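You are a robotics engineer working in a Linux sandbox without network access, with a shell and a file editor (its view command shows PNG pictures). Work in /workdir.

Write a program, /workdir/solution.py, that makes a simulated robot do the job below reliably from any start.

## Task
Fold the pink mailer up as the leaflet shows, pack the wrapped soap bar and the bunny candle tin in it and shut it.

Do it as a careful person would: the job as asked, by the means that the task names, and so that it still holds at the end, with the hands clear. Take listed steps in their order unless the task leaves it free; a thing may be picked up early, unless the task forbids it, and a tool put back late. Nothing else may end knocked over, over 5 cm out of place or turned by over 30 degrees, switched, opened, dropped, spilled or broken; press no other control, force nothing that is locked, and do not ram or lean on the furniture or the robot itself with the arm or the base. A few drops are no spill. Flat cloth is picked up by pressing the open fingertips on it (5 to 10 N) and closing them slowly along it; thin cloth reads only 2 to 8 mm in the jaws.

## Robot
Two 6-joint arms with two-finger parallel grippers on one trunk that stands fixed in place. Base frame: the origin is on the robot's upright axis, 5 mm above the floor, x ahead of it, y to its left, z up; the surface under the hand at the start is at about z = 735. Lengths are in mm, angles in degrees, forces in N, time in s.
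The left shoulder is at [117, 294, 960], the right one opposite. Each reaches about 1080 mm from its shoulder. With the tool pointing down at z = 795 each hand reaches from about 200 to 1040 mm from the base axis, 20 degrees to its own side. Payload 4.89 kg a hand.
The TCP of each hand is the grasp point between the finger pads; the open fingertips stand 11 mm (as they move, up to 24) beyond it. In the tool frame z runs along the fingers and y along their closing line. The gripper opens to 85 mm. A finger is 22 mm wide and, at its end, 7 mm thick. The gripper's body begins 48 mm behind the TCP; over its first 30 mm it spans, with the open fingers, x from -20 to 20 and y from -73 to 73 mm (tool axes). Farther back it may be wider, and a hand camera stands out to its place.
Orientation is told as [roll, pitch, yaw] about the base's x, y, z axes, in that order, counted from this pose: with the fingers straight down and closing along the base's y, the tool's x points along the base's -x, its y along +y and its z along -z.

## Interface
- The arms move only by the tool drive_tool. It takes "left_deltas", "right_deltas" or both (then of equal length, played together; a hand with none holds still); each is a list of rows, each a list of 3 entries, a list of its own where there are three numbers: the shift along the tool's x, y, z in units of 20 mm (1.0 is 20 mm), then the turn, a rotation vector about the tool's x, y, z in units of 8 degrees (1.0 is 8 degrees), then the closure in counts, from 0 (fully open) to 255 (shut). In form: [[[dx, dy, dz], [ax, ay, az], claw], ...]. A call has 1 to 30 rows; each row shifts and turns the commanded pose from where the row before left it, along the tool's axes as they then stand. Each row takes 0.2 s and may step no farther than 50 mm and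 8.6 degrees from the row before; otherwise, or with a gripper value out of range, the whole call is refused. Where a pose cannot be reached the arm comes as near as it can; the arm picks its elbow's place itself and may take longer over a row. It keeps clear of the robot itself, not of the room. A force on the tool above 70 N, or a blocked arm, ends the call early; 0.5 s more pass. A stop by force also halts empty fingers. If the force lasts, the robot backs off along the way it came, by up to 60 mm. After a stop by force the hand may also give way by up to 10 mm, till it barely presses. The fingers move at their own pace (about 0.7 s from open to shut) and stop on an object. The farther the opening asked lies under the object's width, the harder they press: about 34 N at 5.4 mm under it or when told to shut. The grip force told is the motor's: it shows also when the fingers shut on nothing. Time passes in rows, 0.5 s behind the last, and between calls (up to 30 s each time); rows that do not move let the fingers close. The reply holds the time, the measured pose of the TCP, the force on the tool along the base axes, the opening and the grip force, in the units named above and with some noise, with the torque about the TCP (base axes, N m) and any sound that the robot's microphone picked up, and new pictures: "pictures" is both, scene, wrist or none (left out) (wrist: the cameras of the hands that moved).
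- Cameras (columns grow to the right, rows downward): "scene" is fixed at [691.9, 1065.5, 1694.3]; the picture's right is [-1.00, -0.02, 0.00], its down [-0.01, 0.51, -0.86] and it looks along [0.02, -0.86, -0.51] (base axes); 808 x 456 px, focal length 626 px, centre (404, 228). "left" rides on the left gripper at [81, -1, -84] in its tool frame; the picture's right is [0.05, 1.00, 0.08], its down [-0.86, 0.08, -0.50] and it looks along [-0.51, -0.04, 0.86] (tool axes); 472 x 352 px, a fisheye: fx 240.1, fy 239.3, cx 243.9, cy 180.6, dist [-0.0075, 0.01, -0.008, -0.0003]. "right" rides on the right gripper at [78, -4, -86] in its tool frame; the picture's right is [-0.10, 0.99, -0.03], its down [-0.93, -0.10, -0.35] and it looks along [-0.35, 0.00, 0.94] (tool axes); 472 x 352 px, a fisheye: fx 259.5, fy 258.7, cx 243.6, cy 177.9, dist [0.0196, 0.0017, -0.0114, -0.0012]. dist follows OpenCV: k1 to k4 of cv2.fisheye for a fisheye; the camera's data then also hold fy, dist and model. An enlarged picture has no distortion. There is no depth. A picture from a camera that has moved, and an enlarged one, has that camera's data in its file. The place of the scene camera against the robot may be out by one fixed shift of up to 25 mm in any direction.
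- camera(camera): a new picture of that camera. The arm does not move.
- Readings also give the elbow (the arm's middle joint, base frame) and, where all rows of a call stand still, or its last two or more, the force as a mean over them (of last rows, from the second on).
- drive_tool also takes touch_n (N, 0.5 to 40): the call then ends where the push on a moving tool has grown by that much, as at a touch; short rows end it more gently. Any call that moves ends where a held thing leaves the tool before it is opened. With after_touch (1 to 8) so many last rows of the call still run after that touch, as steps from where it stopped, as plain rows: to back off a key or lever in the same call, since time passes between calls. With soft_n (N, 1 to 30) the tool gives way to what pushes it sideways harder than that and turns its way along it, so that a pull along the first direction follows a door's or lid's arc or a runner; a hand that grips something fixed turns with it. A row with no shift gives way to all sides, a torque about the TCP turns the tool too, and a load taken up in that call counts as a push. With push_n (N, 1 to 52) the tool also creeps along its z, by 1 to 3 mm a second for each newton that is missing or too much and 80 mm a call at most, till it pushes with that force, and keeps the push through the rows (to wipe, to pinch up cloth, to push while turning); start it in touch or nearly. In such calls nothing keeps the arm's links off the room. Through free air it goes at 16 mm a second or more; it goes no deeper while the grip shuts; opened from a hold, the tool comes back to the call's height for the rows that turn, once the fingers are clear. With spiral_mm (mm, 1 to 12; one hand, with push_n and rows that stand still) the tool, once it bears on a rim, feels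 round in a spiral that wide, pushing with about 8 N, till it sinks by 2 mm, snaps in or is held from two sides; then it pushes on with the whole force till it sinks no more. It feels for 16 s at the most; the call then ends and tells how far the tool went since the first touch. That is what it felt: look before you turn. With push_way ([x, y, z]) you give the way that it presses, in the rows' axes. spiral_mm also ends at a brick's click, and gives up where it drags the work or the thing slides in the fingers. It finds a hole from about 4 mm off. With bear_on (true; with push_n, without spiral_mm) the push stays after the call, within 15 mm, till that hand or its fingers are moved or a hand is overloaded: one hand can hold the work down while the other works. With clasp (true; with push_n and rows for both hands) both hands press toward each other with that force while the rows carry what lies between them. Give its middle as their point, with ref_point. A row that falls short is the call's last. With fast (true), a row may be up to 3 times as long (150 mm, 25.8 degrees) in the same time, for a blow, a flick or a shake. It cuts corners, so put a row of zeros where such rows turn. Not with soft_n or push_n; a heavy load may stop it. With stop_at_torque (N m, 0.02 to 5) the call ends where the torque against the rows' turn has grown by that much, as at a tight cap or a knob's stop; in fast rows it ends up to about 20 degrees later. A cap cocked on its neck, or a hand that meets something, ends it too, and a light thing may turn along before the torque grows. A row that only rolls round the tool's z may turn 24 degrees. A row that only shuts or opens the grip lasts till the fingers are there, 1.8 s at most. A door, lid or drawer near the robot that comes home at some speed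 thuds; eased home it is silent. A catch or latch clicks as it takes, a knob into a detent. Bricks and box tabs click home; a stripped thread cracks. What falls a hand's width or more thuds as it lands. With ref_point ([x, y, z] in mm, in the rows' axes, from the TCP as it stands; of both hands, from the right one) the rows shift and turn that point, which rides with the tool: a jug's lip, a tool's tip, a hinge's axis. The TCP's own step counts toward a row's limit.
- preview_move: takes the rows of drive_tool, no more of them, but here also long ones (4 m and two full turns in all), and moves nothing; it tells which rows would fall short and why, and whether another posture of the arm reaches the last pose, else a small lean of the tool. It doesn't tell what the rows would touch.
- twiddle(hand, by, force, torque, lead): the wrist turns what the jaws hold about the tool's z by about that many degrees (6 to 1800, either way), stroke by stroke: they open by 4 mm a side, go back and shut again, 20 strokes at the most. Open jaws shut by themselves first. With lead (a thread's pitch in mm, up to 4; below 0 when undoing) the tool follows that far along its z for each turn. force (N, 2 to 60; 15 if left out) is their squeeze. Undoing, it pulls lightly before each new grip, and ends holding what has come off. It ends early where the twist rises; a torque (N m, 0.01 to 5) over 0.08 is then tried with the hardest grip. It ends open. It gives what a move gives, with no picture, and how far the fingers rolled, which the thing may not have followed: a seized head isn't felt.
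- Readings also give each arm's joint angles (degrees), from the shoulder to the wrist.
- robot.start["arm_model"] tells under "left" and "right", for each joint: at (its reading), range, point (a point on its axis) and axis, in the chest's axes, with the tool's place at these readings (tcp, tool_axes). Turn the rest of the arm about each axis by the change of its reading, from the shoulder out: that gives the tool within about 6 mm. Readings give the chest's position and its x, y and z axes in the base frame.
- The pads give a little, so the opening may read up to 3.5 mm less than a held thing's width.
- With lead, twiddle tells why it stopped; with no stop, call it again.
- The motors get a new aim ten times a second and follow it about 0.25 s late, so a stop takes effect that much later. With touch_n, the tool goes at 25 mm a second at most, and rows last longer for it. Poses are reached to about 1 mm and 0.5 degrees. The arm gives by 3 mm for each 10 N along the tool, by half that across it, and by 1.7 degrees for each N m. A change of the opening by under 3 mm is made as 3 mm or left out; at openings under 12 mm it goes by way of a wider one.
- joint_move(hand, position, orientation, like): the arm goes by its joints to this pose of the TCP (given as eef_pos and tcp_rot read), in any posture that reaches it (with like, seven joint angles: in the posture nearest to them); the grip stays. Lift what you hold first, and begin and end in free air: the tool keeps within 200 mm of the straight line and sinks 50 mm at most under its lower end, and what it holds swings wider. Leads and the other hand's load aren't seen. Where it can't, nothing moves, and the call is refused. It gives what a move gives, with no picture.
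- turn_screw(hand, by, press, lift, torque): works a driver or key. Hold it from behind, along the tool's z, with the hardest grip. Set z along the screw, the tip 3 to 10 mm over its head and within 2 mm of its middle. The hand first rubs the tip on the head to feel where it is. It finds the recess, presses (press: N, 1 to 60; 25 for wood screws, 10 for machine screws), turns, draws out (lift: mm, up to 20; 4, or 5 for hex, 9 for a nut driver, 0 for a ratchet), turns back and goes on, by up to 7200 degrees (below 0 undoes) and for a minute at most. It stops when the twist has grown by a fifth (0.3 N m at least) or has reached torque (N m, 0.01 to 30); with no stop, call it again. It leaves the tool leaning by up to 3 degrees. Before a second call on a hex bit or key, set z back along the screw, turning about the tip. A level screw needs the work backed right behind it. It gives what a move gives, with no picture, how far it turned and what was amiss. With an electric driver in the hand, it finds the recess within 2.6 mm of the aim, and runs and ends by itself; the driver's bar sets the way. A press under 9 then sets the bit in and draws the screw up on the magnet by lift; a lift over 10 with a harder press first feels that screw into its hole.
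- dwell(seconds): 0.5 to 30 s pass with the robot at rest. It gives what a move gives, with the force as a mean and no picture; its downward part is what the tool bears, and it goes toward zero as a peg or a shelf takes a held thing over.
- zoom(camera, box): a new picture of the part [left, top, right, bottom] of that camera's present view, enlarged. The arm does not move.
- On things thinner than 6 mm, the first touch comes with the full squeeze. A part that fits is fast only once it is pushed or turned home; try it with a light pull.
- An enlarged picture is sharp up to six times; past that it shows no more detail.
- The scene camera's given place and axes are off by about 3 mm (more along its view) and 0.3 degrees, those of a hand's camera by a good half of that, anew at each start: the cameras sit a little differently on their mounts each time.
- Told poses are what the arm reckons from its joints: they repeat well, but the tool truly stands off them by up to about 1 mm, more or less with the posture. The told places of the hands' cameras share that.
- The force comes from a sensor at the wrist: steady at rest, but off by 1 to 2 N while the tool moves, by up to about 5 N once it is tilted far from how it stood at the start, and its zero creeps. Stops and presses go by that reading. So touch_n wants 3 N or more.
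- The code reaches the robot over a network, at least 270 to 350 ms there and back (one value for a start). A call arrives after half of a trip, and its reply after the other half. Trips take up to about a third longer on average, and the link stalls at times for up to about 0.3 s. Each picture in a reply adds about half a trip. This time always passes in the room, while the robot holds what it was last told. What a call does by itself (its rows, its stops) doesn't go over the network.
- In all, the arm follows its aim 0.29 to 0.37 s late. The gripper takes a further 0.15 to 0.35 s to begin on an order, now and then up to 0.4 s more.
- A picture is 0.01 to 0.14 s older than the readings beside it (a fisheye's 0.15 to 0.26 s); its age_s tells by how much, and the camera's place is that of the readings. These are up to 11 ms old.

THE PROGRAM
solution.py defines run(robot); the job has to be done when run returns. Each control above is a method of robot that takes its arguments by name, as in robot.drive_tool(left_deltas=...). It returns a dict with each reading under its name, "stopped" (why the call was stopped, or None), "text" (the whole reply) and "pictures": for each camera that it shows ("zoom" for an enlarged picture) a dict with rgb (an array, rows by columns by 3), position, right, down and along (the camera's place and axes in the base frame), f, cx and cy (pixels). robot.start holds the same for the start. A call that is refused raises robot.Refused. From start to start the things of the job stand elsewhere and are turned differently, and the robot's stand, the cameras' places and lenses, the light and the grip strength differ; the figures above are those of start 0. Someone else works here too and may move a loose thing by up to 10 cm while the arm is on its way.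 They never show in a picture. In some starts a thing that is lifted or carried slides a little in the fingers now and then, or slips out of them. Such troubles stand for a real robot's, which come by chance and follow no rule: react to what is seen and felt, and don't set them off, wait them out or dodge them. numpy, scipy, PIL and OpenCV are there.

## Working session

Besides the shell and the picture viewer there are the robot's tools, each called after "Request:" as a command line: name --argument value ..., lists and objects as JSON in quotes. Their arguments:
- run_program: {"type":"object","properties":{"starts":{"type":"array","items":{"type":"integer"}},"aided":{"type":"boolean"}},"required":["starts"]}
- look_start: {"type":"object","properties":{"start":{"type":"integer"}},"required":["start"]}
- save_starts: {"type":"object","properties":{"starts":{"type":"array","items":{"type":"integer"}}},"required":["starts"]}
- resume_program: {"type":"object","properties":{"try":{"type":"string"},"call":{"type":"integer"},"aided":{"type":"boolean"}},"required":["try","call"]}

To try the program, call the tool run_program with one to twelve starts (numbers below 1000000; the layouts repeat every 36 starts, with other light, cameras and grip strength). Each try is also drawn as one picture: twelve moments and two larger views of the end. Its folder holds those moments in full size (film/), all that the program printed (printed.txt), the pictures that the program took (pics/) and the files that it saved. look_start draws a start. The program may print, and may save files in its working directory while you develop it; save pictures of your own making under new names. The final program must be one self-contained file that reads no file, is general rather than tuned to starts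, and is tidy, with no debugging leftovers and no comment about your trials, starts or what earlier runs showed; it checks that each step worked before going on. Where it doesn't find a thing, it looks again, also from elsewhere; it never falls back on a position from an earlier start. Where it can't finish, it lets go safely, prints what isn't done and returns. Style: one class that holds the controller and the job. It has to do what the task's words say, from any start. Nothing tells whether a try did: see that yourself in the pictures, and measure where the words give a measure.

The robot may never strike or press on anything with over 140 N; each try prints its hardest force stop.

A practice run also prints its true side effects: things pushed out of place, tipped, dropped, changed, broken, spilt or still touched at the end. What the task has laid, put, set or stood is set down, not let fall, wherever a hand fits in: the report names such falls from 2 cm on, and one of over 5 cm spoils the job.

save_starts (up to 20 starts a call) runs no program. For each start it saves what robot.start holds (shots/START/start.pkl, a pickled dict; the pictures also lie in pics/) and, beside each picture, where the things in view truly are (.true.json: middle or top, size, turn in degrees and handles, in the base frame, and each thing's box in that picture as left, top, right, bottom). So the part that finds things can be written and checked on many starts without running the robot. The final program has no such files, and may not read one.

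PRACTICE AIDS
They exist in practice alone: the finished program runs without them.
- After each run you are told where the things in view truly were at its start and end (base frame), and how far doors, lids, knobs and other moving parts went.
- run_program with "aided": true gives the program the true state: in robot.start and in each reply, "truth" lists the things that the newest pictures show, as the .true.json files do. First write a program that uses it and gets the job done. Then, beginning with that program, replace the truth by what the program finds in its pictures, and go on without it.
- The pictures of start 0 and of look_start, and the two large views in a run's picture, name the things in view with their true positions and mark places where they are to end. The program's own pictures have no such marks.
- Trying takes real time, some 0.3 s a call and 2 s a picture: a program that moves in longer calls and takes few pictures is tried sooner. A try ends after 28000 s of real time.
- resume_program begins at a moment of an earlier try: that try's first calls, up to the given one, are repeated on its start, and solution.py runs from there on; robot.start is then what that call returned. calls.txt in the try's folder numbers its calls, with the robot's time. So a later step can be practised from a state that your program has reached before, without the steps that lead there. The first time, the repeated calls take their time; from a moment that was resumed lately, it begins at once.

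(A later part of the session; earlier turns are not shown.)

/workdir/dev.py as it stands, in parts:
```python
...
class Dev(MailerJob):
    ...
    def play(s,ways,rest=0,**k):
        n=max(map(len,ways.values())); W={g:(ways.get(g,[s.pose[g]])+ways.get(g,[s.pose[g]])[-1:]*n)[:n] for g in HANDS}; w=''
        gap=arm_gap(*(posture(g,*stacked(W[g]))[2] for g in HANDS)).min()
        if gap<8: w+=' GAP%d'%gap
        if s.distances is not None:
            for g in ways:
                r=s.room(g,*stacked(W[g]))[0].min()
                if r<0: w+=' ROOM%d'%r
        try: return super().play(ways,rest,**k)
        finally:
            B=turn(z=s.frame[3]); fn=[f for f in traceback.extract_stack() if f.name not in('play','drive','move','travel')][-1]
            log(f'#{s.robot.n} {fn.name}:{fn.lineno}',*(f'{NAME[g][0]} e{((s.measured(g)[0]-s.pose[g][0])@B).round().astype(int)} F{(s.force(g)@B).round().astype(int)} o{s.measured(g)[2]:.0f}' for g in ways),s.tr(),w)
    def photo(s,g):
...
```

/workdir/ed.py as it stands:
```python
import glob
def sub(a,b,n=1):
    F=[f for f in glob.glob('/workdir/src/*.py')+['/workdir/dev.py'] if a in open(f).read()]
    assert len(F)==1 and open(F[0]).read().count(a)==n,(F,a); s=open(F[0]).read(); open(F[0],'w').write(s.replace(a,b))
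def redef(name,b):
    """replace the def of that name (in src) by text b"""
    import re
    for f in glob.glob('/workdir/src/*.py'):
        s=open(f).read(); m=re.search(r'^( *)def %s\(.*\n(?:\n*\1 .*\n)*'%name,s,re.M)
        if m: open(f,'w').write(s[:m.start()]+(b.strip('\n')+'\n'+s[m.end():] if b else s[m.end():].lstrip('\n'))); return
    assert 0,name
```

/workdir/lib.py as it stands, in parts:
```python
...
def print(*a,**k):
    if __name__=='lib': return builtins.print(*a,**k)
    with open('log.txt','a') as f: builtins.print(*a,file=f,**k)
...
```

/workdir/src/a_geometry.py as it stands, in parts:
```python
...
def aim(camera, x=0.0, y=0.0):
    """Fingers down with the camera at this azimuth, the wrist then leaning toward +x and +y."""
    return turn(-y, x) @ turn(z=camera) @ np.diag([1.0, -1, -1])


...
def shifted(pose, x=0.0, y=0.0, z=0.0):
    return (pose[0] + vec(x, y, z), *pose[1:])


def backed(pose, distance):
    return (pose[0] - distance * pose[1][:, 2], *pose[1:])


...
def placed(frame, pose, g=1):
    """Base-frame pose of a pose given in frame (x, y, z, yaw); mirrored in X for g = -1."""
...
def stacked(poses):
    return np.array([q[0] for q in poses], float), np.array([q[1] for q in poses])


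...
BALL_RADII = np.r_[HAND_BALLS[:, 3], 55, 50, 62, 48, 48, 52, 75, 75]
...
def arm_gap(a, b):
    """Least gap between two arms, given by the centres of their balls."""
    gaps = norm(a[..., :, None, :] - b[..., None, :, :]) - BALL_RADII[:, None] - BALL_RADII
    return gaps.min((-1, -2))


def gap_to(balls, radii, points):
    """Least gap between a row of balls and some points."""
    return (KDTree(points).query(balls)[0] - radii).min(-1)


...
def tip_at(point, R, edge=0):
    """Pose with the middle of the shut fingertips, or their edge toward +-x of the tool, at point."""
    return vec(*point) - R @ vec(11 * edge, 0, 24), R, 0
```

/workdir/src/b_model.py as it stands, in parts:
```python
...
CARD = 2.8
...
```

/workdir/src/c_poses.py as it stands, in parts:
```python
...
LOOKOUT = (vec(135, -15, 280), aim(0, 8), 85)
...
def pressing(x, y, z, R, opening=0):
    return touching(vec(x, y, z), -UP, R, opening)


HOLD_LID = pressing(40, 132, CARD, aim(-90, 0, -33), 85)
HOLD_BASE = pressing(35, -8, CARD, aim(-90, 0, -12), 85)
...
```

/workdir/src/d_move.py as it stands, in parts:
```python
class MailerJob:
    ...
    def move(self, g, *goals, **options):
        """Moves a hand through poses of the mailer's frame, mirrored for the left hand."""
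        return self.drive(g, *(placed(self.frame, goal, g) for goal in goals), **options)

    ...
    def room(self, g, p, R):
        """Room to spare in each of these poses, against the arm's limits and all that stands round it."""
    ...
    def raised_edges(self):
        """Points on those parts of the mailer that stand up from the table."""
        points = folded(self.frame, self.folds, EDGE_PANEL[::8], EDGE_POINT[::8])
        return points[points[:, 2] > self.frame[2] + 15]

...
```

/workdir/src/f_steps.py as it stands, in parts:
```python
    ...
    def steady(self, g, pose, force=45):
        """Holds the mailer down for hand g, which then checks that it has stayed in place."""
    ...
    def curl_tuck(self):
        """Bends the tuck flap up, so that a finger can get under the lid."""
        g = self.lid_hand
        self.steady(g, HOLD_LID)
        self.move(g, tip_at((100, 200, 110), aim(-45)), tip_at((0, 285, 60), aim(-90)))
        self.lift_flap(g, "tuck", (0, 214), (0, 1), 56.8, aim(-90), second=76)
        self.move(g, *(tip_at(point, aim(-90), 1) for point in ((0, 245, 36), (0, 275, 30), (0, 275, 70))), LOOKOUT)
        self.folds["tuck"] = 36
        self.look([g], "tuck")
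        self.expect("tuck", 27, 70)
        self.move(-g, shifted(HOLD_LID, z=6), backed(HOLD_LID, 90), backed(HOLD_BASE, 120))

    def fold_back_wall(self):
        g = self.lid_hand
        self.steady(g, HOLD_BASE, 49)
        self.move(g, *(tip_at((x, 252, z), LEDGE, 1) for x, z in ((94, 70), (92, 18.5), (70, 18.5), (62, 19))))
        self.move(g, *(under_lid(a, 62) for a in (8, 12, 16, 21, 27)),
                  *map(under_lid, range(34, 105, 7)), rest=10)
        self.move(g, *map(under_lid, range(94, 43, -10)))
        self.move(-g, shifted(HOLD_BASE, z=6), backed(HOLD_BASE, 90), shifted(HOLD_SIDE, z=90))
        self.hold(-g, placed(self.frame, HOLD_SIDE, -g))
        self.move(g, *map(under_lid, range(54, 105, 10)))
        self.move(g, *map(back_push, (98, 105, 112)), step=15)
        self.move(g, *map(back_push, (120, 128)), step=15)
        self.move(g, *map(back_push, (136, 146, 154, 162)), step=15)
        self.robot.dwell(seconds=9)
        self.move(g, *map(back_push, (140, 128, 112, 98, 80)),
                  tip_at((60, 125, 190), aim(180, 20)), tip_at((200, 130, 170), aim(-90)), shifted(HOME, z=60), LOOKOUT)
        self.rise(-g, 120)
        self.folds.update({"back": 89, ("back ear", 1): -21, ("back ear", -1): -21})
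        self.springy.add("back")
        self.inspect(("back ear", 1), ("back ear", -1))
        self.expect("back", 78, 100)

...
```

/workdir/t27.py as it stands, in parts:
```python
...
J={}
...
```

```bash
cd /workdir && d=$(ls -d runs/*_start1122 | tail -1); grep -E '>>|FAIL' $d/log.txt | tr -s ' '
```

```text
 >> ---- 35 12 49
 >> floor 0.2 r e[ 0.6 -0.9 3.7] F[ 0. -2. 6.8] l e[ 0.4 2. 21.4] F[-1.5 -2.4 46.6] M [-4.8 2.8 0.1] o86.0 [-0.5 -0.4] 0.0
 >> 5 r e[1.1 4.5 2.9] F[-0. 15.6 2.2] l e[ 0.6 1.9 21.3] F[-1.5 -4.1 47.6] M [-4.9 2.7 -0.7] o86.0 [-0.5 -0.4] 0.0
 >> 5 r e[1.2 4.5 2.9] F[ 0.5 15.4 2.1] l e[ 0.5 1.8 21.3] F[-1.4 -4.2 47.7] M [-5.1 2.9 -0.5] o86.0 [-0.5 -0.4] 0.0
 >> 5 r e[1.2 4.5 2.9] F[ 0.3 14.9 2.2] l e[ 0.5 1.8 21.3] F[-1.6 -4.3 47.5] M [-5. 2.7 -0.7] o86.0 [-0.5 -0.4] 0.0
 >> 7 r e[2. 6.1 3.1] F[ 2. 18. 1.4] l e[-0.3 1.7 20.8] F[-2.8 -4. 46.1] M [-4.7 4.5 0.9] o86.8 [-0.5 -0.4] 0.0
 >> 7 r e[2.2 5.8 3.1] F[ 2.7 16.9 1.5] l e[-0.2 2.5 19.4] F[-2.5 -2.4 43.8] M [-4.7 1.9 -0.3] o88.0 [-0.3 -1.3] 0.0
 >> 7 r e[2.2 5.7 3.1] F[ 2.7 17.3 1.5] l e[-0.2 2.4 19.4] F[-2.5 -2.6 44. ] M [-4.8 1.9 -0.2] o88.0 [-0.3 -1.3] 0.0
 >> ---- 26 12 49
 >> floor 0.1 r e[ 1.1 -0.9 3.6] F[-0.3 -1.9 6. ] l e[ 1.6 1.7 21.8] F[-1.9 -1.9 46.9] M [-5.3 4.6 0.4] o86.3 [-0.3 -0.6] 0.2
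 >> 5 r e[1.8 3.9 3.1] F[ 0.4 13.4 2.2] l e[ 0.6 1.9 20.9] F[-4.2 -2.3 45.9] M [-4.9 7. 0.5] o87.2 [-0.3 -0.6] -0.8
 >> 5 r e[1.9 3.9 3.1] F[ 0.1 13.2 1.8] l e[ 1.4 2. 20.2] F[-3.4 -3.8 43.8] M [-4.7 2.4 -0.8] o88.0 [-0.3 -0.6] -0.8
 >> 5 r e[1.9 3.9 3.1] F[-0. 13.3 1.9] l e[ 1.4 2. 20.2] F[-3.4 -4. 43.9] M [-4.5 2.1 -1.1] o88.0 [-0.3 -0.6] -0.8
 >> 7 r e[2.1 5.6 3.2] F[ 0.9 17.8 0.9] l e[ 1.5 1.9 20.2] F[-3.3 -4.5 43.9] M [-4.8 2.5 -0.9] o88.0 [-0.3 -0.6] -0.8
 >> 7 r e[2.1 5.5 3.2] F[ 1. 17.4 0.6] l e[ 1.5 1.8 20.2] F[-3.3 -4.5 44.3] M [-5. 2.4 -1.3] o88.0 [-0.3 -0.6] -0.8
 >> 7 r e[2.2 5.6 3.2] F[ 1. 17.5 0.7] l e[ 1.5 1.8 20.2] F[-3.1 -4.8 44.1] M [-4.9 2.5 -1.1] o88.0 [-0.3 -0.6] -0.8
 >> ---- 35 12 40
 >> floor 0.1 r e[ 0.3 -1.4 3.6] F[1.5 0.2 6. ] l e[ 0.7 2. 18.3] F[-1.3 -3.6 38.6] M [-3.7 3.7 0.3] o86.0 [-0.3 -0.8] -0.6
 >> 5 r e[0.4 3.9 3.3] F[ 0.3 15.1 2.2] l e[ 0.7 1.9 18.2] F[-1.3 -4.4 38.9] M [-4.6 3.9 -0.1] o86.0 [-0.3 -0.8] -0.6
 >> 5 r e[0.5 3.9 3.3] F[ 0.4 15.1 2.4] l e[ 0.7 1.9 18.2] F[-1.5 -4.7 39. ] M [-4. 4.1 0. ] o86.0 [-0.3 -0.8] -0.6
 >> 5 r e[0.5 3.9 3.3] F[ 0.8 15. 2.1] l e[ 0.7 1.9 18.2] F[-1.4 -4.7 39.1] M [-4.3 4.3 0.1] o86.0 [-0.3 -0.8] -0.6
 >> 7 r e[1.6 3.6 3.2] F[ 2.6 13.1 1.2] l e[ 0.7 0.9 16.3] F[-2. -4. 35.1] M [-3.5 1.2 -1.4] o88.0 [-0.7 -3. ] -0.6
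 >> 7 r e[1.5 3.6 3.2] F[ 2.7 13. 1.7] l e[ 0.7 0.9 16.2] F[-1.6 -3.9 35.2] M [-4.1 1.9 -0.3] o88.0 [-0.7 -3. ] -0.6
 >> 7 r e[1.5 3.6 3.1] F[ 2.3 12.6 1.7] l e[ 0.7 0.9 16.2] F[-1.8 -4. 35.2] M [-4.2 1.8 -0.4] o88.0 [-0.7 -3. ] -0.6
 >> ---- 26 22 49
 >> floor -0.0 r e[-0.1 -0.2 3.5] F[-0. -1.6 5.7] l e[ 1.7 2.1 22.9] F[-1. -1. 47.5] M [-3.9 4.6 0.2] o86.0 [-1.2 0.3] -0.0
 >> 5 r e[0.4 4.8 3.2] F[ 1.2 13.3 2.4] l e[ 1.8 2. 22.9] F[-1.1 -1.8 47.8] M [-4.2 4.5 -0.1] o86.0 [-1.2 0.3] -0.0
 >> 5 r e[0.5 4.7 3.2] F[ 1. 13.4 2.3] l e[ 1.8 2. 22.9] F[-0.9 -1.7 47.9] M [-4.5 4.7 0. ] o86.0 [-1.2 0.3] -0.0
 >> 5 r e[0.4 4.7 3.2] F[ 1.4 13.4 2.2] l e[ 1.8 2. 22.8] F[-0.8 -1.8 48.1] M [-4.5 4.8 0.2] o86.0 [-1.2 0.3] -0.0
 >> 7 r e[0.9 6.1 3.4] F[ 1.8 19.1 0.9] l e[ 1.8 1.9 22.8] F[-0.8 -3.1 48.3] M [-4.3 4.9 0. ] o86.0 [-0.9 -0.7] -0.0
 >> 7 r e[1. 6.1 3.4] F[ 2.1 18.8 1.2] l e[ 1.8 1.8 22.8] F[-0.9 -3. 48.1] M [-4.5 4.8 0. ] o86.0 [-0.9 -0.7] -0.0
 >> 7 r e[1. 6.1 3.3] F[ 2.1 18.5 1.1] l e[ 1.8 1.8 22.8] F[-1.3 -3. 48.1] M [-4.6 4.7 0. ] o86.3 [-0.9 -0.7] -0.0
 >> ---- 26 22 43
 >> floor 0.2 r e[ 0.4 -0.6 3.7] F[-0.3 -1.1 6.1] l e[ 1.2 0.8 19.4] F[-1.2 -2.2 41.4] M [-3.7 4.9 0.5] o86.0 [-0.5 -0.5] 0.1
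 >> 5 r e[0.6 4. 3.1] F[-0.6 11.6 0.7] l e[ 1.2 0.8 19.4] F[-1. -3.1 42. ] M [-3.8 5.2 0. ] o86.0 [-0.5 -0.5] 0.1
 >> 5 r e[0.7 3.9 3.1] F[-0.3 11.6 0.5] l e[ 1.2 0.7 19.4] F[-1. -3. 42.1] M [-4.2 5.2 0.4] o86.0 [-0.5 -0.5] 0.1
 >> 5 r e[0.7 3.9 3.1] F[-0.5 11.2 0.8] l e[ 1.2 0.7 19.4] F[-1.1 -2.9 42.1] M [-4.3 4.9 0. ] o86.0 [-0.5 -0.5] 0.1
 >> 7 r e[1.7 4.9 3. ] F[ 1.5 14.1 0.4] l e[ 0.2 0.9 18.2] F[-2.5 -1.7 38.6] M [-4.1 6.1 1. ] o87.6 [-0.2 -1.5] 0.1
 >> 7 r e[1.7 4.8 3. ] F[ 1.7 14. 0.6] l e[ 0.3 1.1 17.8] F[-3.1 -1.6 38.1] M [-3.8 3.2 -0.9] o88.0 [-0.2 -1.5] 0.1
 >> 7 r e[1.7 4.8 3. ] F[ 1.6 13.7 0.8] l e[ 0.5 1.4 17.6] F[-2.8 -1.5 37.8] M [-3.8 3. -0.5] o88.0 [-0.2 -1.5] 0.1
FAIL 4 Traceback (most recent call last):
```

```bash
cd /workdir && for d in runs/06[1-49]_*; do [ -f $d/log.txt ] && { echo -n "${d#runs/} "; awk '/^== 5/{c=1} /^== 6/{c=0} c' $d/log.txt | grep -E "fold_back_wall.* (bw=(8[0-9]|9[0-9]|10[0-9]|[345][0-9]|1[345][0-9]) )" | grep -v o85 | awk 'NR<=2 || /bw=1[345][0-9]/' | sed -E 's/^#[0-9]+ [a-z_]+:[0-9]+ . e\[[^]]*\]//; s/ o0//; s/t0//; s/[lr]be=[-0-9]+//g; s/tf=[0-9]+//' | tr '\n' '|' | tr -s ' '; echo; }; done | grep F | cut -c1-200 | tail -40; grep -n "def aim" -A12 src/a_geometry.py; cat t27.py
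```

```text
061_start1018  F[ 0 18 14] bw=91 l=12 | F[0 1 2] bw=44 l=1 | F[ 4 21 23] P@[ 0.7 -2. 1.6] y-0.9 bw=146 |
061_start1035  F[-1 16 14] bw=94 l=10 | F[0 0 2] bw=46 l=1 | F[ 4 17 15] bw=148 |
061_start1038  F[-1 13 14] P@[ 0.7 -2.5 1.7] y-2.5 bw=94 l=10 | F[-1 1 0] bw=45 l=1 | F[ 4 8 25] P@[ -1.1 -10.9 1.7] y-5.5 bw=139 |
069_start1038  F[ 0 12 12] P@[ 0.9 -4.9 1.8] y-4.3 bw=90 l=11 | F[-1 1 -1] bw=43 l=1 | F[ 1 8 25] P@[ -0.7 -12.3 1.8] y-6.3 bw=139 |
069_start1117  F[ 0 18 13] bw=91 l=12 | F[-2 2 2] bw=43 l=1 | F[-4 21 18] P@[ 0.5 -2.9 1.6] y1.2 bw=146 |
069_start1123  F[ 0 16 17] bw=88 l=12 | F[-1 1 1] bw=42 l=1 | F[ 3 18 21] P@[-0.3 -2.3 0.6] y-0.7 bw=143 |
59:def aim(camera, x=0.0, y=0.0):
60-    """Fingers down with the camera at this azimuth, the wrist then leaning toward +x and +y."""
61-    return turn(-y, x) @ turn(z=camera) @ np.diag([1.0, -1, -1])
62-
63-
64-def unaim(R):
65-    """The arguments of aim that give R."""
66-    back = -R[:, 2]
67-    lean = back[:2] / np.sinc(np.arccos(np.clip(back[2], -1, 1)) / np.pi)
68-    x, y = np.degrees(lean)
69-    side = turn(y, -x) @ R[:, 0]
70-    return vec(np.degrees(np.arctan2(side[1], side[0])), x, y)
71-
exec(open('/workdir/vw.py').read().split("if __name__")[0])
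J={}
for d in sorted(glob.glob('runs/0[456]*/state4.pkl')):
    st,n=pickle.load(open(d,'rb')); j=MailerJob(Rb); j.__dict__.update(st)
    if j.heights is None or j.table is None or len(j.table)!=4: continue
    J[int(d.split('start')[1].split('/')[0])%36]=j
for j in J.values():
    solid=np.arange(0,700,MAP_STEP)[:,None,None]<j.heights; solid[0,0,0]=True; j.distances=(ndimage.distance_transform_edt(~solid)-.5)*MAP_STEP
print(len(J))
for x,y,lean,x2 in ((35,-8,12,0),(35,135,20,0),(35,135,28,0),(35,135,35,0),(35,135,42,0),(30,132,32,15),(45,132,32,10)):
  o=[]
  for j in J.values():
    g=j.lid_hand; H=pressing(x,y,CARD,aim(-90,0,-lean),85)
    r,b=j.room(g,*stacked([placed(j.frame,q,g) for q in [tip_at(p,aim(-90),1) for p in ((x2,279,0),(x2,253,28),(x2,228,35))]]))
    _,b3=j.room(g,*stacked([placed(j.frame,q,g) for q in (LOOKOUT,tip_at((100,200,110),aim(-45)))]))
    r2,b2=j.room(-g,*stacked([placed(j.frame,q,-g) for q in (H,backed(H,70))]))
    o.append((r2.min(),arm_gap(b,b2[:1]).min(),*arm_gap(b3,b2[:1])))
  print(x,y,lean,x2,np.percentile(o,[0,50],axis=0).T.ravel())
```

```bash
cd /workdir && export OMP_NUM_THREADS=1 OPENBLAS_NUM_THREADS=1 && cat > t31.py <<'EOF'
exec(open('/workdir/t27.py').read().split("print(len(J))")[0])
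res=[]
for y,cam,lx,ly in product((75,95,125),(-90,-60,-30,0),(0,15,25),(-15,-25,-33)):
  o=[]
  for j in J.values():
    g=j.lid_hand; H=pressing(0,y,CARD,aim(cam,lx,ly))
    r,b=j.room(g,*stacked([placed(j.frame,q,g) for q in [tip_at(p,aim(-90),1) for p in ((0,279,0),(0,253,28),(0,228,35))]+[LOOKOUT,tip_at((100,200,110),aim(-45))]]))
    r2,b2=j.room(-g,*stacked([placed(j.frame,q,-g) for q in (H,backed(H,70))]))
    gaps=arm_gap(b,b2[:1])
    o.append((r2.min(),gaps[:3].min(),*gaps[3:],gap_to(b2[:,1:],BALL_RADII[1:],j.raised_edges()).min()))
  res.append((y,cam,lx,ly,np.min(o,0)))
for y in (75,95,125):
  for r in sorted([r for r in res if r[0]==y],key=lambda r:-r[4].min())[:6]: print(*r)
EOF
python3 t31.py
```

```text
75 -30 15 -15 [ 70.3  38.9 125.8  79.   43.1]
75 0 15 -15 [ 71.6  38.7 123.7  96.7  44. ]
75 0 0 -25 [104.8  46.8  68.7  97.6  34.5]
75 0 25 -15 [ 34.2  43.7 167.9 106.8  44.1]
75 0 15 -25 [ 62.   48.  125.5 104.4  33.3]
75 -30 25 -15 [ 32.5  40.5 170.7  92.5  40.9]
95 -30 15 -25 [ 54.3  40.9 127.   81.6  43.4]
95 0 0 -33 [77.7 40.5 76.9 92.6 35.1]
95 -30 0 -25 [105.7  33.5  58.9  70.1  48.2]
95 0 15 -25 [ 56.   33.4 124.8  93.2  52.7]
95 0 15 -33 [ 52.1  42.  131.1 100.1  32.6]
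95 0 0 -25 [104.8  32.1  65.6  84.9  54.3]
125 -30 15 -33 [ 40.1  29.8 131.3  73.9  50.4]
125 0 15 -33 [ 42.   22.7 129.1  85.3  49.5]
125 -30 0 -33 [92.9 22.6 63.5 61.5 59.8]
125 0 0 -33 [77.7 21.  70.4 77.1 56.5]
125 0 15 -25 [ 51.6  16.6 127.4  75.1  73.1]
125 -60 0 -33 [97.1 16.3 66.7 53.2 32.4]
```

```bash
cd /workdir && python3 - <<'EOF'
from ed import *
sub("HOLD_LID = pressing(40, 132, CARD, aim(-90, 0, -33), 85)","HOLD_BACK = pressing(0, 95, CARD, aim(-30, 5, -25))")
sub("self.steady(g, HOLD_LID)","self.steady(g, HOLD_BACK, 49)")
sub("self.move(-g, shifted(HOLD_LID, z=6), backed(HOLD_LID, 90), backed(HOLD_BASE, 120))","self.move(-g, shifted(HOLD_BACK, z=6), shifted(HOLD_BACK, z=90), backed(HOLD_BASE, 120))")
sub("self.steady(g, HOLD_BASE, 49)","self.steady(g, HOLD_BASE)")
sub("*map(under_lid, range(34, 105, 7)), rest=10)","*map(under_lid, range(34, 98, 7)), rest=10)")
sub("range(94, 43, -10)","range(84, 43, -10)")
EOF
grep -n "def backed" -A5 src/a_geometry.py; grep -n "def sweep" -A30 src/a_geometry.py; sed -i 's/ o{s.measured(g)\[2\]:.0f}/ o{s.reading[NAME[g]+"_opening"]:.0f}/' dev.py; RETRY=1 ./mk 6
```

```text
77:def backed(pose, distance):
78-    return (pose[0] - distance * pose[1][:, 2], *pose[1:])
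79-
80-
81-def opened(pose, opening):
82-    return pose[0], pose[1], opening
156:def sweep(g, start, goals, step=40):
157-    """Poses, a row apart, that lead from start through the goals, rolling the way the last joint allows."""
158-    poses = []
159-    for goal in goals:
160-        a, change = unaim(start[1]), wrap(unaim(goal[1]) - unaim(start[1]))
161-        ways = []
162-        for extra in (0, -360 * np.sign(change[0])) if abs(change[0]) > 20 else (0,):
163-            roll = change + vec(extra, 0, 0)
164-            n = int(np.ceil(max(norm(goal[0] - start[0]) / step, norm(roll) / 7.2, 1)))
165-            ways.append([(start[0] + k * (goal[0] - start[0]), aim(*(a + k * roll)), goal[2])
166-                         for k in np.linspace(0, 1, n + 1)])
167-        if len(ways) > 1:
168-            ways.sort(key=lambda way: np.abs(np.diff(posture(g, *stacked(way))[0][:, 5])).sum())
169-        poses += ways[0][1:]
170-        start = goal
171-    return poses
172-
173-
174-def tip_length(opening):
175-    """How far the fingertips stand beyond the TCP."""
176-    return np.sqrt(57.2 ** 2 - (opening / 2 - 5.5) ** 2) - 33
177-
178-
179-def touching(point, way, R, opening=0, fingers=(-1, 1)):
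180-    """Pose in which the part of the fingertips that leads along way is at point."""
181-    corners = np.array([(sx * x, sy * (opening / 2 + y), tip_length(opening) - z)
182-                        for sx in (-1, 1) for sy in fingers
183-                        for x, y, z in ((11, 0, 0), (11, 6.3, 0), (7.5, 12, 6))]) @ R.T
184-    lead = corners @ way
185-    weight = np.exp((lead - lead.max()) / 1.5)
186-    middle = weight @ corners / weight.sum()
```

Request:
run_program --starts '[1122,1038,1123,1117]' --aided true

```text
start 1122: the program ran to its end; ended at 251 s after 93 calls; force stops 0; side effects: none; picture: runs/073_start1122/film.png
truly, at the start (base frame, mm): pink mailer middle [611.0, -351.0, 736.0], turned -37.0 degrees; wrapped soap bar middle [779.0, 8.0, 745.0], turned 62.0 degrees; pink mailer inside top [613.0, -347.0, 737.0], turned -37.0 degrees; bunny candle tin middle [527.0, -532.0, 744.0], turned -59.0 degrees; pink mailer front wall middle [561.0, -417.0, 736.0], turned to 0.0 degrees (shut 90.0, open 0.0); pink mailer left front ear middle [472.0, -348.0, 736.0], turned to -0.0 degrees (shut 90.0, open 0.0); pink mailer right front ear middle [652.0, -483.0, 736.0], turned to -0.0 degrees (shut 90.0, open 0.0); pink mailer left lid wing middle [626.0, -156.0, 736.0], turned to 0.0 degrees (shut 90.0, open 0.0); pink mailer left back ear middle [570.0, -218.0, 736.0], turned to 0.0 degrees (shut 90.0, open 0.0); pink mailer left outer wall middle [511.0, -275.0, 736.0], turned to -0.0 degrees (shut 90.0, open 0.0); pink mailer right outer wall middle [711.0, -426.0, 736.0], turned to -0.0 degrees (shut 90.0, open 0.0); pink mailer tuck flap middle [757.0, -157.0, 736.0], turned to -0.0 degrees (shut 90.0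, open 0.0); pink mailer left wall top middle [484.0, -254.0, 736.0], turned to -0.0 degrees (shut 90.0, open 0.0); pink mailer right wall top middle [739.0, -447.0, 736.0], turned to -0.0 degrees (shut 90.0, open 0.0); pink mailer left inner wall middle [456.0, -234.0, 736.0], turned to -0.0 degrees (shut 90.0, open 0.0); pink mailer lid middle [710.0, -219.0, 736.0], turned to -0.0 degrees (shut 90.0, open 0.0)
truly, at the end (base frame, mm): pink mailer middle [484.0, -113.0, 736.0], turned -108.0 degrees; wrapped soap bar middle [779.0, 8.0, 745.0], turned 62.0 degrees; pink mailer inside top [488.0, -114.0, 737.0], turned -108.0 degrees; bunny candle tin middle [527.0, -532.0, 744.0], turned -59.0 degrees; pink mailer tuck flap middle [523.0, -126.0, 922.0], turned to 33.8 degrees (shut 90.0, open 0.0); pink mailer right lid wing middle [503.0, -230.0, 848.0], turned to 0.3 degrees (shut 90.0, open 0.0); pink mailer left lid wing middle [569.0, -30.0, 848.0], turned to 0.2 degrees (shut 90.0, open 0.0); pink mailer lid middle [536.0, -130.0, 849.0], turned to -0.4 degrees (shut 90.0, open 0.0); pink mailer left front ear middle [461.0, 13.0, 765.0], turned to -16.4 degrees (shut 90.0, open 0.0); pink mailer right back ear middle [504.0, -237.0, 766.0], turned to -15.0 degrees (shut 90.0, open 0.0); pink mailer right front ear middle [390.0, -199.0, 765.0], turned to -16.4 degrees (shut 90.0, open 0.0); pink mailer left back ear middle [575.0, -25.0, 766.0], turned to -15.0 degrees (shut 90.0, open 0.0); pink mailer right outer wall middle [445.0, -231.0, 736.0], turned to 0.1 degrees (shut 90.0, open 0.0); pink mailer left outer wall middle [524.0, 6.0, 736.0], turned to 0.1 degrees (shut 90.0, open 0.0); pink mailer right wall top middle [434.0, -265.0, 736.0],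 turned to 0.0 degrees (shut 90.0, open 0.0); pink mailer left wall top middle [535.0, 39.0, 736.0], turned to -0.7 degrees (shut 90.0, open 0.0)
truly, parts that move: pink mailer front wall turns from 90 (shut) to 0 (open) degrees: 0 at the start, 0 to 150.8 on the way, 82.7 at the end; pink mailer left front ear turns from 90 (shut) to 0 (open) degrees: -0 at the start, -36.7 to -0 on the way, -16.4 at the end; pink mailer right front ear turns from 90 (shut) to 0 (open) degrees: -0 at the start, -36.7 to -0 on the way, -16.4 at the end; pink mailer left lid wing turns from 90 (shut) to 0 (open) degrees: 0 at the start, 0 to 0.2 on the way, 0.2 at the end; pink mailer left back ear turns from 90 (shut) to 0 (open) degrees: 0 at the start, -33.6 to 0.8 on the way, -15 at the end; pink mailer left outer wall turns from 90 (shut) to 0 (open) degrees: -0 at the start, -0 to 0.8 on the way, 0.1 at the end; pink mailer right outer wall turns from 90 (shut) to 0 (open) degrees: -0 at the start, -0 to 0.2 on the way, 0.1 at the end; pink mailer tuck flap turns from 90 (shut) to 0 (open) degrees: -0 at the start, -0 to 70.9 on the way, 33.8 at the end
The mailer is packed and shut.

start 1038: the program ran to its end; ended at 251 s after 94 calls; force stops 0; side effects: none; picture: runs/073_start1038/film.png
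truly, at the start (base frame, mm): pink mailer middle [688.0, -288.0, 739.0], turned 128.0 degrees; wrapped soap bar middle [738.0, -579.0, 748.0], turned -118.0 degrees; pink mailer inside top [685.0, -291.0, 741.0], turned 128.0 degrees; bunny candle tin middle [682.0, 16.0, 747.0], turned 39.0 degrees; pink mailer tuck flap middle [496.0, -436.0, 739.0], turned to -0.0 degrees (shut 90.0, open 0.0); pink mailer lid middle [558.0, -388.0, 739.0], turned to -0.0 degrees (shut 90.0, open 0.0); flowered carousel column middle [697.0, 308.0, 797.0], turned -88.0 degrees; pink mailer left lid wing middle [622.0, -472.0, 739.0], turned to 0.0 degrees (shut 90.0, open 0.0); striped carousel roof middle [823.0, 200.0, 760.0], turned -97.0 degrees; pink mailer right lid wing middle [494.0, -305.0, 739.0], turned to 0.0 degrees (shut 90.0, open 0.0); pink mailer right inner wall middle [570.0, -135.0, 739.0], turned to -0.0 degrees (shut 90.0, open 0.0); pink mailer right front ear middle [684.0, -149.0, 739.0], turned to -0.0 degrees (shut 90.0, open 0.0); pink mailer right wall top middle [590.0, -161.0, 739.0], turned to -0.0 degrees (shut 90.0, open 0.0); pink mailer back wall middle [622.0, -339.0, 739.0], turned to -0.0 degrees (shut 90.0, open 0.0); pink mailer right outer wall middle [612.0, -189.0, 739.0], turned to -0.0 degrees (shut 90.0, open 0.0); pink mailer left back ear middle [692.0, -427.0, 739.0], turned to 0.0 degrees (shut 90.0, open 0.0)
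truly, at the end (base frame, mm): pink mailer middle [534.0, -205.0, 739.0], turned -101.0 degrees; wrapped soap bar middle [738.0, -579.0, 748.0], turned -118.0 degrees; pink mailer inside top [538.0, -205.0, 741.0], turned -101.0 degrees; bunny candle tin middle [682.0, 16.0, 747.0], turned 39.0 degrees; pink mailer tuck flap middle [584.0, -214.0, 926.0], turned to 32.1 degrees (shut 90.0, open 0.0); pink mailer right lid wing middle [574.0, -319.0, 852.0], turned to 0.1 degrees (shut 90.0, open 0.0); pink mailer left lid wing middle [613.0, -113.0, 852.0], turned to 0.2 degrees (shut 90.0, open 0.0); pink mailer lid middle [593.0, -216.0, 852.0], turned to 0.7 degrees (shut 90.0, open 0.0); pink mailer left front ear middle [500.0, -84.0, 769.0], turned to -5.9 degrees (shut 90.0, open 0.0); pink mailer right back ear middle [568.0, -326.0, 769.0], turned to -4.8 degrees (shut 90.0, open 0.0); pink mailer right front ear middle [459.0, -305.0, 769.0], turned to -5.9 degrees (shut 90.0, open 0.0); pink mailer left back ear middle [610.0, -104.0, 769.0], turned to -4.8 degrees (shut 90.0, open 0.0); pink mailer right outer wall middle [511.0, -328.0, 739.0], turned to 0.0 degrees (shut 90.0, open 0.0); pink mailer left outer wall middle [557.0, -82.0, 739.0], turned to 0.1 degrees (shut 90.0, open 0.0); pink mailer right wall top middle [505.0, -362.0, 739.0], turned to 0.0 degrees (shut 90.0, open 0.0); pink mailer left wall top middle [564.0, -48.0, 739.0], turned to -0.6 degrees (shut 90.0, open 0.0)
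truly, parts that move: pink mailer tuck flap turns from 90 (shut) to 0 (open) degrees: -0 at the start, -0 to 68.4 on the way, 32.1 at the end; pink mailer lid turns from 90 (shut) to 0 (open) degrees: -0 at the start, -0 to 10.4 on the way, 0.7 at the end; pink mailer left lid wing turns from 90 (shut) to 0 (open) degrees: 0 at the start, 0 to 0.2 on the way, 0.2 at the end; pink mailer right lid wing turns from 90 (shut) to 0 (open) degrees: 0 at the start, 0 to 0.1 on the way, 0.1 at the end; pink mailer right inner wall turns from 90 (shut) to 0 (open) degrees: -0 at the start, -0 to -0 on the way, -0 at the end; pink mailer right front ear turns from 90 (shut) to 0 (open) degrees: -0 at the start, -19.9 to -0 on the way, -5.9 at the end; pink mailer right wall top turns from 90 (shut) to 0 (open) degrees: -0 at the start, -0 to -0 on the way, 0 at the end; pink mailer back wall turns from 90 (shut) to 0 (open) degrees: -0 at the start, -0 to 145.6 on the way, 85.3 at the end
The mailer is packed and shut.

start 1123: the program ran to its end; ended at 240 s after 92 calls; force stops 0; side effects: none; picture: runs/073_start1123/film.png
truly, at the start (base frame, mm): pink mailer middle [807.0, -132.0, 735.0], turned -179.0 degrees; wrapped soap bar middle [816.0, -552.0, 744.0], turned 111.0 degrees; pink mailer inside top [807.0, -136.0, 737.0], turned -179.0 degrees; bunny candle tin middle [796.0, 68.0, 742.0], turned 131.0 degrees; pink mailer right lid wing middle [705.0, -297.0, 735.0], turned to 0.0 degrees (shut 90.0, open 0.0); pink mailer tuck flap middle [811.0, -374.0, 735.0], turned to -0.0 degrees (shut 90.0, open 0.0); pink mailer lid middle [810.0, -296.0, 735.0], turned to -0.0 degrees (shut 90.0, open 0.0); striped carousel roof middle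 [756.0, 221.0, 759.0], turned -120.0 degrees; flowered carousel column middle [714.0, 339.0, 786.0], turned -86.0 degrees; pink mailer right back ear middle [696.0, -215.0, 735.0], turned to 0.0 degrees (shut 90.0, open 0.0); pink mailer right front ear middle [694.0, -52.0, 735.0], turned to -0.0 degrees (shut 90.0, open 0.0); pink mailer right inner wall middle [614.0, -134.0, 735.0], turned to -0.0 degrees (shut 90.0, open 0.0); pink mailer right wall top middle [647.0, -134.0, 735.0], turned to -0.0 degrees (shut 90.0, open 0.0); pink mailer back wall middle [809.0, -215.0, 735.0], turned to -0.0 degrees (shut 90.0, open 0.0); pink mailer right outer wall middle [682.0, -133.0, 735.0], turned to -0.0 degrees (shut 90.0, open 0.0); pink mailer front wall middle [806.0, -49.0, 735.0], turned to 0.0 degrees (shut 90.0, open 0.0)
truly, at the end (base frame, mm): pink mailer middle [561.0, -180.0, 736.0], turned -91.0 degrees; wrapped soap bar middle [816.0, -552.0, 744.0], turned 111.0 degrees; pink mailer inside top [565.0, -180.0, 737.0], turned -91.0 degrees; bunny candle tin middle [796.0, 68.0, 742.0], turned 131.0 degrees; pink mailer tuck flap middle [593.0, -181.0, 921.0], turned to 33.6 degrees (shut 90.0, open 0.0); pink mailer right lid wing middle [609.0, -286.0, 848.0], turned to 0.1 degrees (shut 90.0, open 0.0); pink mailer left lid wing middle [612.0, -76.0, 848.0], turned to 0.1 degrees (shut 90.0, open 0.0); pink mailer lid middle [610.0, -181.0, 848.0], turned to -0.2 degrees (shut 90.0, open 0.0); pink mailer left front ear middle [494.0, -70.0, 763.0], turned to -29.3 degrees (shut 90.0, open 0.0); pink mailer right front ear middle [491.0, -289.0, 763.0], turned to -29.3 degrees (shut 90.0, open 0.0); pink mailer right back ear middle [619.0, -292.0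, 766.0], turned to -22.8 degrees (shut 90.0, open 0.0); pink mailer left back ear middle [622.0, -70.0, 766.0], turned to -22.8 degrees (shut 90.0, open 0.0); pink mailer right outer wall middle [559.0, -305.0, 736.0], turned to 0.0 degrees (shut 90.0, open 0.0); pink mailer left outer wall middle [563.0, -55.0, 736.0], turned to 0.0 degrees (shut 90.0, open 0.0); pink mailer right wall top middle [559.0, -340.0, 736.0], turned to 0.0 degrees (shut 90.0, open 0.0); pink mailer left wall top middle [563.0, -20.0, 736.0], turned to -0.8 degrees (shut 90.0, open 0.0)
truly, parts that move: pink mailer right lid wing turns from 90 (shut) to 0 (open) degrees: 0 at the start, 0 to 0.2 on the way, 0.1 at the end; pink mailer tuck flap turns from 90 (shut) to 0 (open) degrees: -0 at the start, -0 to 70.8 on the way, 33.6 at the end; pink mailer lid turns from 90 (shut) to 0 (open) degrees: -0 at the start, -4.7 to 10.7 on the way, -0.2 at the end; pink mailer right back ear turns from 90 (shut) to 0 (open) degrees: 0 at the start, -47.5 to 0.6 on the way, -22.8 at the end; pink mailer right front ear turns from 90 (shut) to 0 (open) degrees: -0 at the start, -56.6 to -0 on the way, -29.3 at the end; pink mailer right inner wall turns from 90 (shut) to 0 (open) degrees: -0 at the start, -0 to -0 on the way, 0 at the end; pink mailer right wall top turns from 90 (shut) to 0 (open) degrees: -0 at the start, -0 to -0 on the way, 0 at the end; pink mailer back wall turns from 90 (shut) to 0 (open) degrees: -0 at the start, -0 to 153.2 on the way, 91.2 at the end
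The mailer is packed and shut.

start 1117: the program ran to its end; ended at 259 s after 94 calls; force stops 0; side effects: none; picture: runs/073_start1117/film.png
truly, at the start (base frame, mm): pink mailer middle [829.0, 301.0, 743.0], turned 153.0 degrees; wrapped soap bar middle [982.0, -15.0, 751.0], turned 142.0 degrees; pink mailer inside top [827.0, 297.0, 744.0], turned 153.0 degrees; bunny candle tin middle [762.0, 530.0, 750.0], turned -171.0 degrees; pink mailer right inner wall middle [656.0, 389.0, 743.0], turned to -0.0 degrees (shut 90.0, open 0.0); pink mailer right wall top middle [686.0, 373.0, 743.0], turned to -0.0 degrees (shut 90.0, open 0.0); striped carousel roof middle [591.0, 614.0, 765.0], turned -115.0 degrees; pink mailer right outer wall middle [718.0, 358.0, 743.0], turned to -0.0 degrees (shut 90.0, open 0.0); pink mailer right front ear middle [766.0, 425.0, 743.0], turned to -0.0 degrees (shut 90.0, open 0.0); pink mailer right back ear middle [692.0, 279.0, 743.0], turned to 0.0 degrees (shut 90.0, open 0.0); pink mailer front wall middle [866.0, 374.0, 743.0], turned to 0.0 degrees (shut 90.0, open 0.0); pink mailer right lid wing middle [661.0, 202.0, 743.0], turned to 0.0 degrees (shut 90.0, open 0.0); pink mailer back wall middle [791.0, 227.0, 743.0], turned to -0.0 degrees (shut 90.0, open 0.0)
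truly, at the end (base frame, mm): pink mailer middle [611.0, 174.0, 743.0], turned -73.0 degrees; wrapped soap bar middle [982.0, -15.0, 751.0], turned 142.0 degrees; pink mailer inside top [615.0, 176.0, 744.0], turned -73.0 degrees; bunny candle tin middle [762.0, 530.0, 750.0], turned -171.0 degrees; pink mailer tuck flap middle [641.0, 183.0, 927.0], turned to 36.9 degrees (shut 90.0, open 0.0); pink mailer left lid wing middle [628.0, 289.0, 855.0], turned to 0.1 degrees (shut 90.0, open 0.0); pink mailer right lid wing middle [688.0, 88.0, 855.0], turned to 0.1 degrees (shut 90.0, open 0.0); pink mailer lid middle [658.0, 188.0, 856.0], turned to -0.0 degrees (shut 90.0, open 0.0); pink mailer left front ear middle [520.0, 263.0, 772.0], turned to -25.1 degrees (shut 90.0, open 0.0); pink mailer right front ear middle [583.0, 51.0, 772.0], turned to -25.1 degrees (shut 90.0, open 0.0); pink mailer left back ear middle [637.0, 298.0, 773.0], turned to -22.9 degrees (shut 90.0, open 0.0); pink mailer right back ear middle [700.0, 85.0, 773.0], turned to -22.9 degrees (shut 90.0, open 0.0); pink mailer left outer wall middle [575.0, 294.0, 743.0], turned to 0.0 degrees (shut 90.0, open 0.0); pink mailer left wall top middle [565.0, 328.0, 743.0], turned to 0.0 degrees (shut 90.0, open 0.0); pink mailer right outer wall middle [646.0, 55.0, 743.0], turned to 0.1 degrees (shut 90.0, open 0.0); pink mailer right wall top middle [656.0, 21.0, 743.0], turned to -0.7 degrees (shut 90.0, open 0.0)
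truly, parts that move: pink mailer right inner wall turns from 90 (shut) to 0 (open) degrees: -0 at the start, -0 to 0.8 on the way, 0.6 at the end; pink mailer right wall top turns from 90 (shut) to 0 (open) degrees: -0 at the start, -0.8 to -0 on the way, -0.7 at the end; pink mailer right outer wall turns from 90 (shut) to 0 (open) degrees: -0 at the start, -0 to 0.6 on the way, 0.1 at the end; pink mailer right front ear turns from 90 (shut) to 0 (open) degrees: -0 at the start, -49 to -0 on the way, -25.1 at the end; pink mailer right back ear turns from 90 (shut) to 0 (open) degrees: 0 at the start, -45.3 to 0.8 on the way, -22.9 at the end; pink mailer front wall turns from 90 (shut) to 0 (open) degrees: 0 at the start, 0 to 153.7 on the way, 88.3 at the end; pink mailer right lid wing turns from 90 (shut) to 0 (open) degrees: 0 at the start, 0 to 0.1 on the way, 0.1 at the end; pink mailer back wall turns from 90 (shut) to 0 (open) degrees: -0 at the start, -0 to 152.5 on the way, 91.2 at the end
The mailer is packed and shut.
```

```bash
cd /workdir && for s in 1122 1038 1123 1117; do ./L $s 4 "lift_flap|fold_back|hold|FAIL|GAP|ROOM|^==" | grep -v "hold:73[67]" | cut -c1-130; done
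```

```text
## /workdir/runs/073_start1122
== 4 curl the tuck flap #0 call 53 t136 cpu9 [492.3 -116.7 734.1 -106. ]
#56 hold:739 l e[0 1 12] F[-1 -3 22] o0 
#57 hold:744 l e[1 1 24] F[-4 -8 46] o0 
#60 lift_flap:1175 r e[0 -1 4] F[0 -2 9] o0 
#61 lift_flap:1181 r e[1 5 3] F[-1 15 3] o0 
#62 lift_flap:1183 r e[1 6 5] F[2 17 7] o0 tf=37 
#63 lift_flap:1186 r e[0 -1 0] F[0 0 0] o0 tf=16 
#65 lift_flap:1191 r e[1 0 1] F[0 3 1] o0 l=5 tf=71 
== 5 fold the back wall up #0 call 68 t176 cpu10 [491.8 -116.2 734.1 -106.2]
#71 hold:739 l e[1 1 13] F[-2 -5 29] o86 
#72 hold:744 l e[1 2 20] F[-1 -2 45] o86 
#74 fold_back_wall:1275 r e[0 0 -1] F[0 0 1] o0 bw=2 
#75 fold_back_wall:1276 r e[1 -1 1] F[1 2 4] o0 bw=86 l=11 tf=41 
#76 fold_back_wall:1278 r e[0 -1 0] F[0 -1 2] o0 bw=42 l=1 tf=34 
#80 hold:739 l e[-1 1 13] F[2 -6 32] o86 
#81 hold:744 l e[-1 3 18] F[1 -4 47] o86 
#82 fold_back_wall:1281 r e[1 -1 0] F[1 0 1] o0 bw=98 l=7 
#83 fold_back_wall:1282 r e[1 -1 0] F[2 1 1] o0 bw=109 
#84 fold_back_wall:1283 r e[1 -1 1] F[2 1 3] o0 bw=125 l=2 
#85 fold_back_wall:1284 r e[1 5 13] F[4 11 28] o0 P@[-1.2 -7.3 1.9] y-2.8 t0 bw=142 lbe=-6 rbe=-6 
#88 fold_back_wall:1286 r e[-1 0 1] F[1 0 0] o85 bw=89 fw=83 lbe=-15 l=-0 rbe=-15 
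## /workdir/runs/073_start1038
== 4 curl the tuck flap #0 call 54 t138 cpu9 [547.3 -210.3 737.2 -97.9]
#57 hold:739 l e[0 0 13] F[-2 -2 20] o0 
#58 hold:744 l e[1 0 25] F[-3 -4 40] o0 
#59 hold:744 l e[2 2 29] F[0 -1 46] o0 
#62 lift_flap:1175 r e[0 -1 4] F[0 -1 6] o0 
#63 lift_flap:1181 r e[1 4 3] F[0 14 3] o0 
#64 lift_flap:1183 r e[1 4 4] F[2 12 4] o0 P@[0.2 -3.8 1.8] y-0.1 t0 tf=36 
#65 lift_flap:1186 r e[0 0 -1] F[0 0 0] o0 tf=15 
#67 lift_flap:1191 r e[0 1 0] F[0 3 1] o0 l=5 tf=68 
== 5 fold the back wall up #0 call 70 t178 cpu10 [545.7 -210.4 737.2 -98.2]
#73 hold:739 l e[1 0 13] F[-3 -3 26] o86 
#74 hold:744 l e[2 1 22] F[-3 -3 42] o86 
#77 fold_back_wall:1276 r e[1 1 -1] F[0 3 1] o0 bw=87 l=10 tf=38 
#78 fold_back_wall:1278 r e[1 0 0] F[-1 1 -1] o0 bw=42 l=1 tf=32 
#79 fold_back_wall:1279 l e[0 0 0] F[1 0 0] o85 P@[-1.7 -1.8 1.8] y0.2 t0 
#82 hold:739 l e[0 1 13] F[0 -4 29] o86 
#83 hold:744 l e[0 2 20] F[1 -5 44] o86 
#84 fold_back_wall:1281 r e[1 1 -1] F[0 2 0] o0 bw=98 l=7 
#85 fold_back_wall:1282 r e[0 1 -1] F[0 2 0] o0 bw=108 l=5 
#86 fold_back_wall:1283 r e[0 1 0] F[0 2 2] o0 bw=124 l=2 
#87 fold_back_wall:1284 r e[0 6 12] F[1 9 28] o0 P@[-2.4 -11. 1.8] y-2.8 t0 bw=140 lbe=-2 rbe=-2 
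#90 fold_back_wall:1286 r e[0 1 -1] F[0 0 -1] o85 bw=85 lbe=-5 rbe=-5 
## /workdir/runs/073_start1123
== 4 curl the tuck flap #0 call 52 t129 cpu9 [563.4 -180.3 734.4 -90. ]
#55 hold:739 l e[1 0 13] F[-5 0 21] o0 
#56 hold:744 l e[3 0 25] F[-6 -4 42] o0 
#57 hold:744 l e[5 1 29] F[0 1 47] o0 
#61 lift_flap:1181 r e[0 4 3] F[0 14 2] o0 
#62 lift_flap:1183 r e[0 5 6] F[0 15 7] o0 tf=39 
#63 lift_flap:1186 r e[0 -1 0] F[0 0 0] o0 tf=16 
#65 lift_flap:1191 r e[1 1 1] F[0 3 1] o0 l=5 tf=71 
== 5 fold the back wall up #0 call 68 t168 cpu10 [563.1 -180.1 734.4 -90. ]
#71 hold:739 l e[1 0 13] F[-4 1 25] o86 
#72 hold:744 l e[3 0 22] F[-4 -3 44] o86 
#74 fold_back_wall:1275 r e[1 0 -1] F[1 1 1] o0 bw=2 
#75 fold_back_wall:1276 r e[1 0 0] F[-1 3 4] o0 bw=86 l=11 tf=41 
#76 fold_back_wall:1278 r e[1 -1 -1] F[-1 2 1] o0 bw=42 l=1 tf=34 
#80 hold:739 l e[0 0 13] F[-3 -3 29] o86 
#81 hold:744 l e[1 1 20] F[-1 -2 45] o86 
#82 fold_back_wall:1281 r e[1 0 0] F[0 2 2] o0 bw=97 l=7 
#83 fold_back_wall:1282 r e[0 0 0] F[0 2 1] o0 bw=108 
#84 fold_back_wall:1283 r e[1 0 1] F[0 2 3] o0 bw=124 l=2 
#85 fold_back_wall:1284 r e[2 8 11] F[3 18 23] o0 P@[-0.4 -1.9 0.6] y-1.0 t0 bw=144 lbe=-10 rbe=-10 
#88 fold_back_wall:1286 r e[0 0 0] F[1 0 0] o85 bw=91 fw=78 lbe=-23 l=-0 
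## /workdir/runs/073_start1117
== 4 curl the tuck flap #0 call 53 t141 cpu9 [614.4 175.6 741.6 -74.5]
#56 hold:739 r e[-1 -1 12] F[1 -6 22] o0 
#57 hold:744 r e[-1 0 24] F[1 -5 39] o0 
#58 hold:744 r e[-2 2 29] F[2 -4 46] o0 
#61 lift_flap:1175 l e[-1 -1 3] F[-1 -3 8] o0 
#62 lift_flap:1181 l e[-1 5 3] F[2 16 4] o0 
#63 lift_flap:1183 l e[-1 6 6] F[1 18 9] o0 tf=38 
#64 lift_flap:1186 l e[-2 -1 -1] F[-1 0 0] o0 tf=16 
#66 lift_flap:1191 l e[-1 0 0] F[1 4 1] o0 tf=77 
== 5 fold the back wall up #0 call 69 t182 cpu10 [614.2 175.5 741.6 -74.5]
#72 hold:739 r e[-1 -1 12] F[3 -7 26] o86 
#73 hold:744 r e[-2 2 21] F[1 -3 39] o86 
#74 hold:744 r e[-2 3 24] F[2 -1 44] o86 
#77 fold_back_wall:1276 l e[-1 0 0] F[-2 4 3] o0 bw=85 l=11 tf=46 
#78 fold_back_wall:1278 l e[-2 -1 -1] F[-2 2 2] o0 bw=41 l=1 tf=37 
#82 hold:739 r e[-1 -1 13] F[-1 -9 29] o86 
#83 hold:744 r e[0 2 20] F[-2 -2 42] o86 
#84 fold_back_wall:1281 l e[0 -1 -1] F[-2 2 3] o0 bw=97 l=7 
#85 fold_back_wall:1282 l e[0 -1 0] F[-1 1 2] o0 bw=109 
#86 fold_back_wall:1283 l e[-1 -1 0] F[-1 1 3] o0 bw=127 l=1 
#87 fold_back_wall:1284 l e[-2 8 9] F[-4 22 19] o0 P@[-0.1 -2.2 1.4] y0.5 t0 bw=146 lbe=-17 rbe=-17 
#90 fold_back_wall:1286 l e[0 -1 -1] F[-1 1 0] o85 bw=91 rbe=-23 
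```

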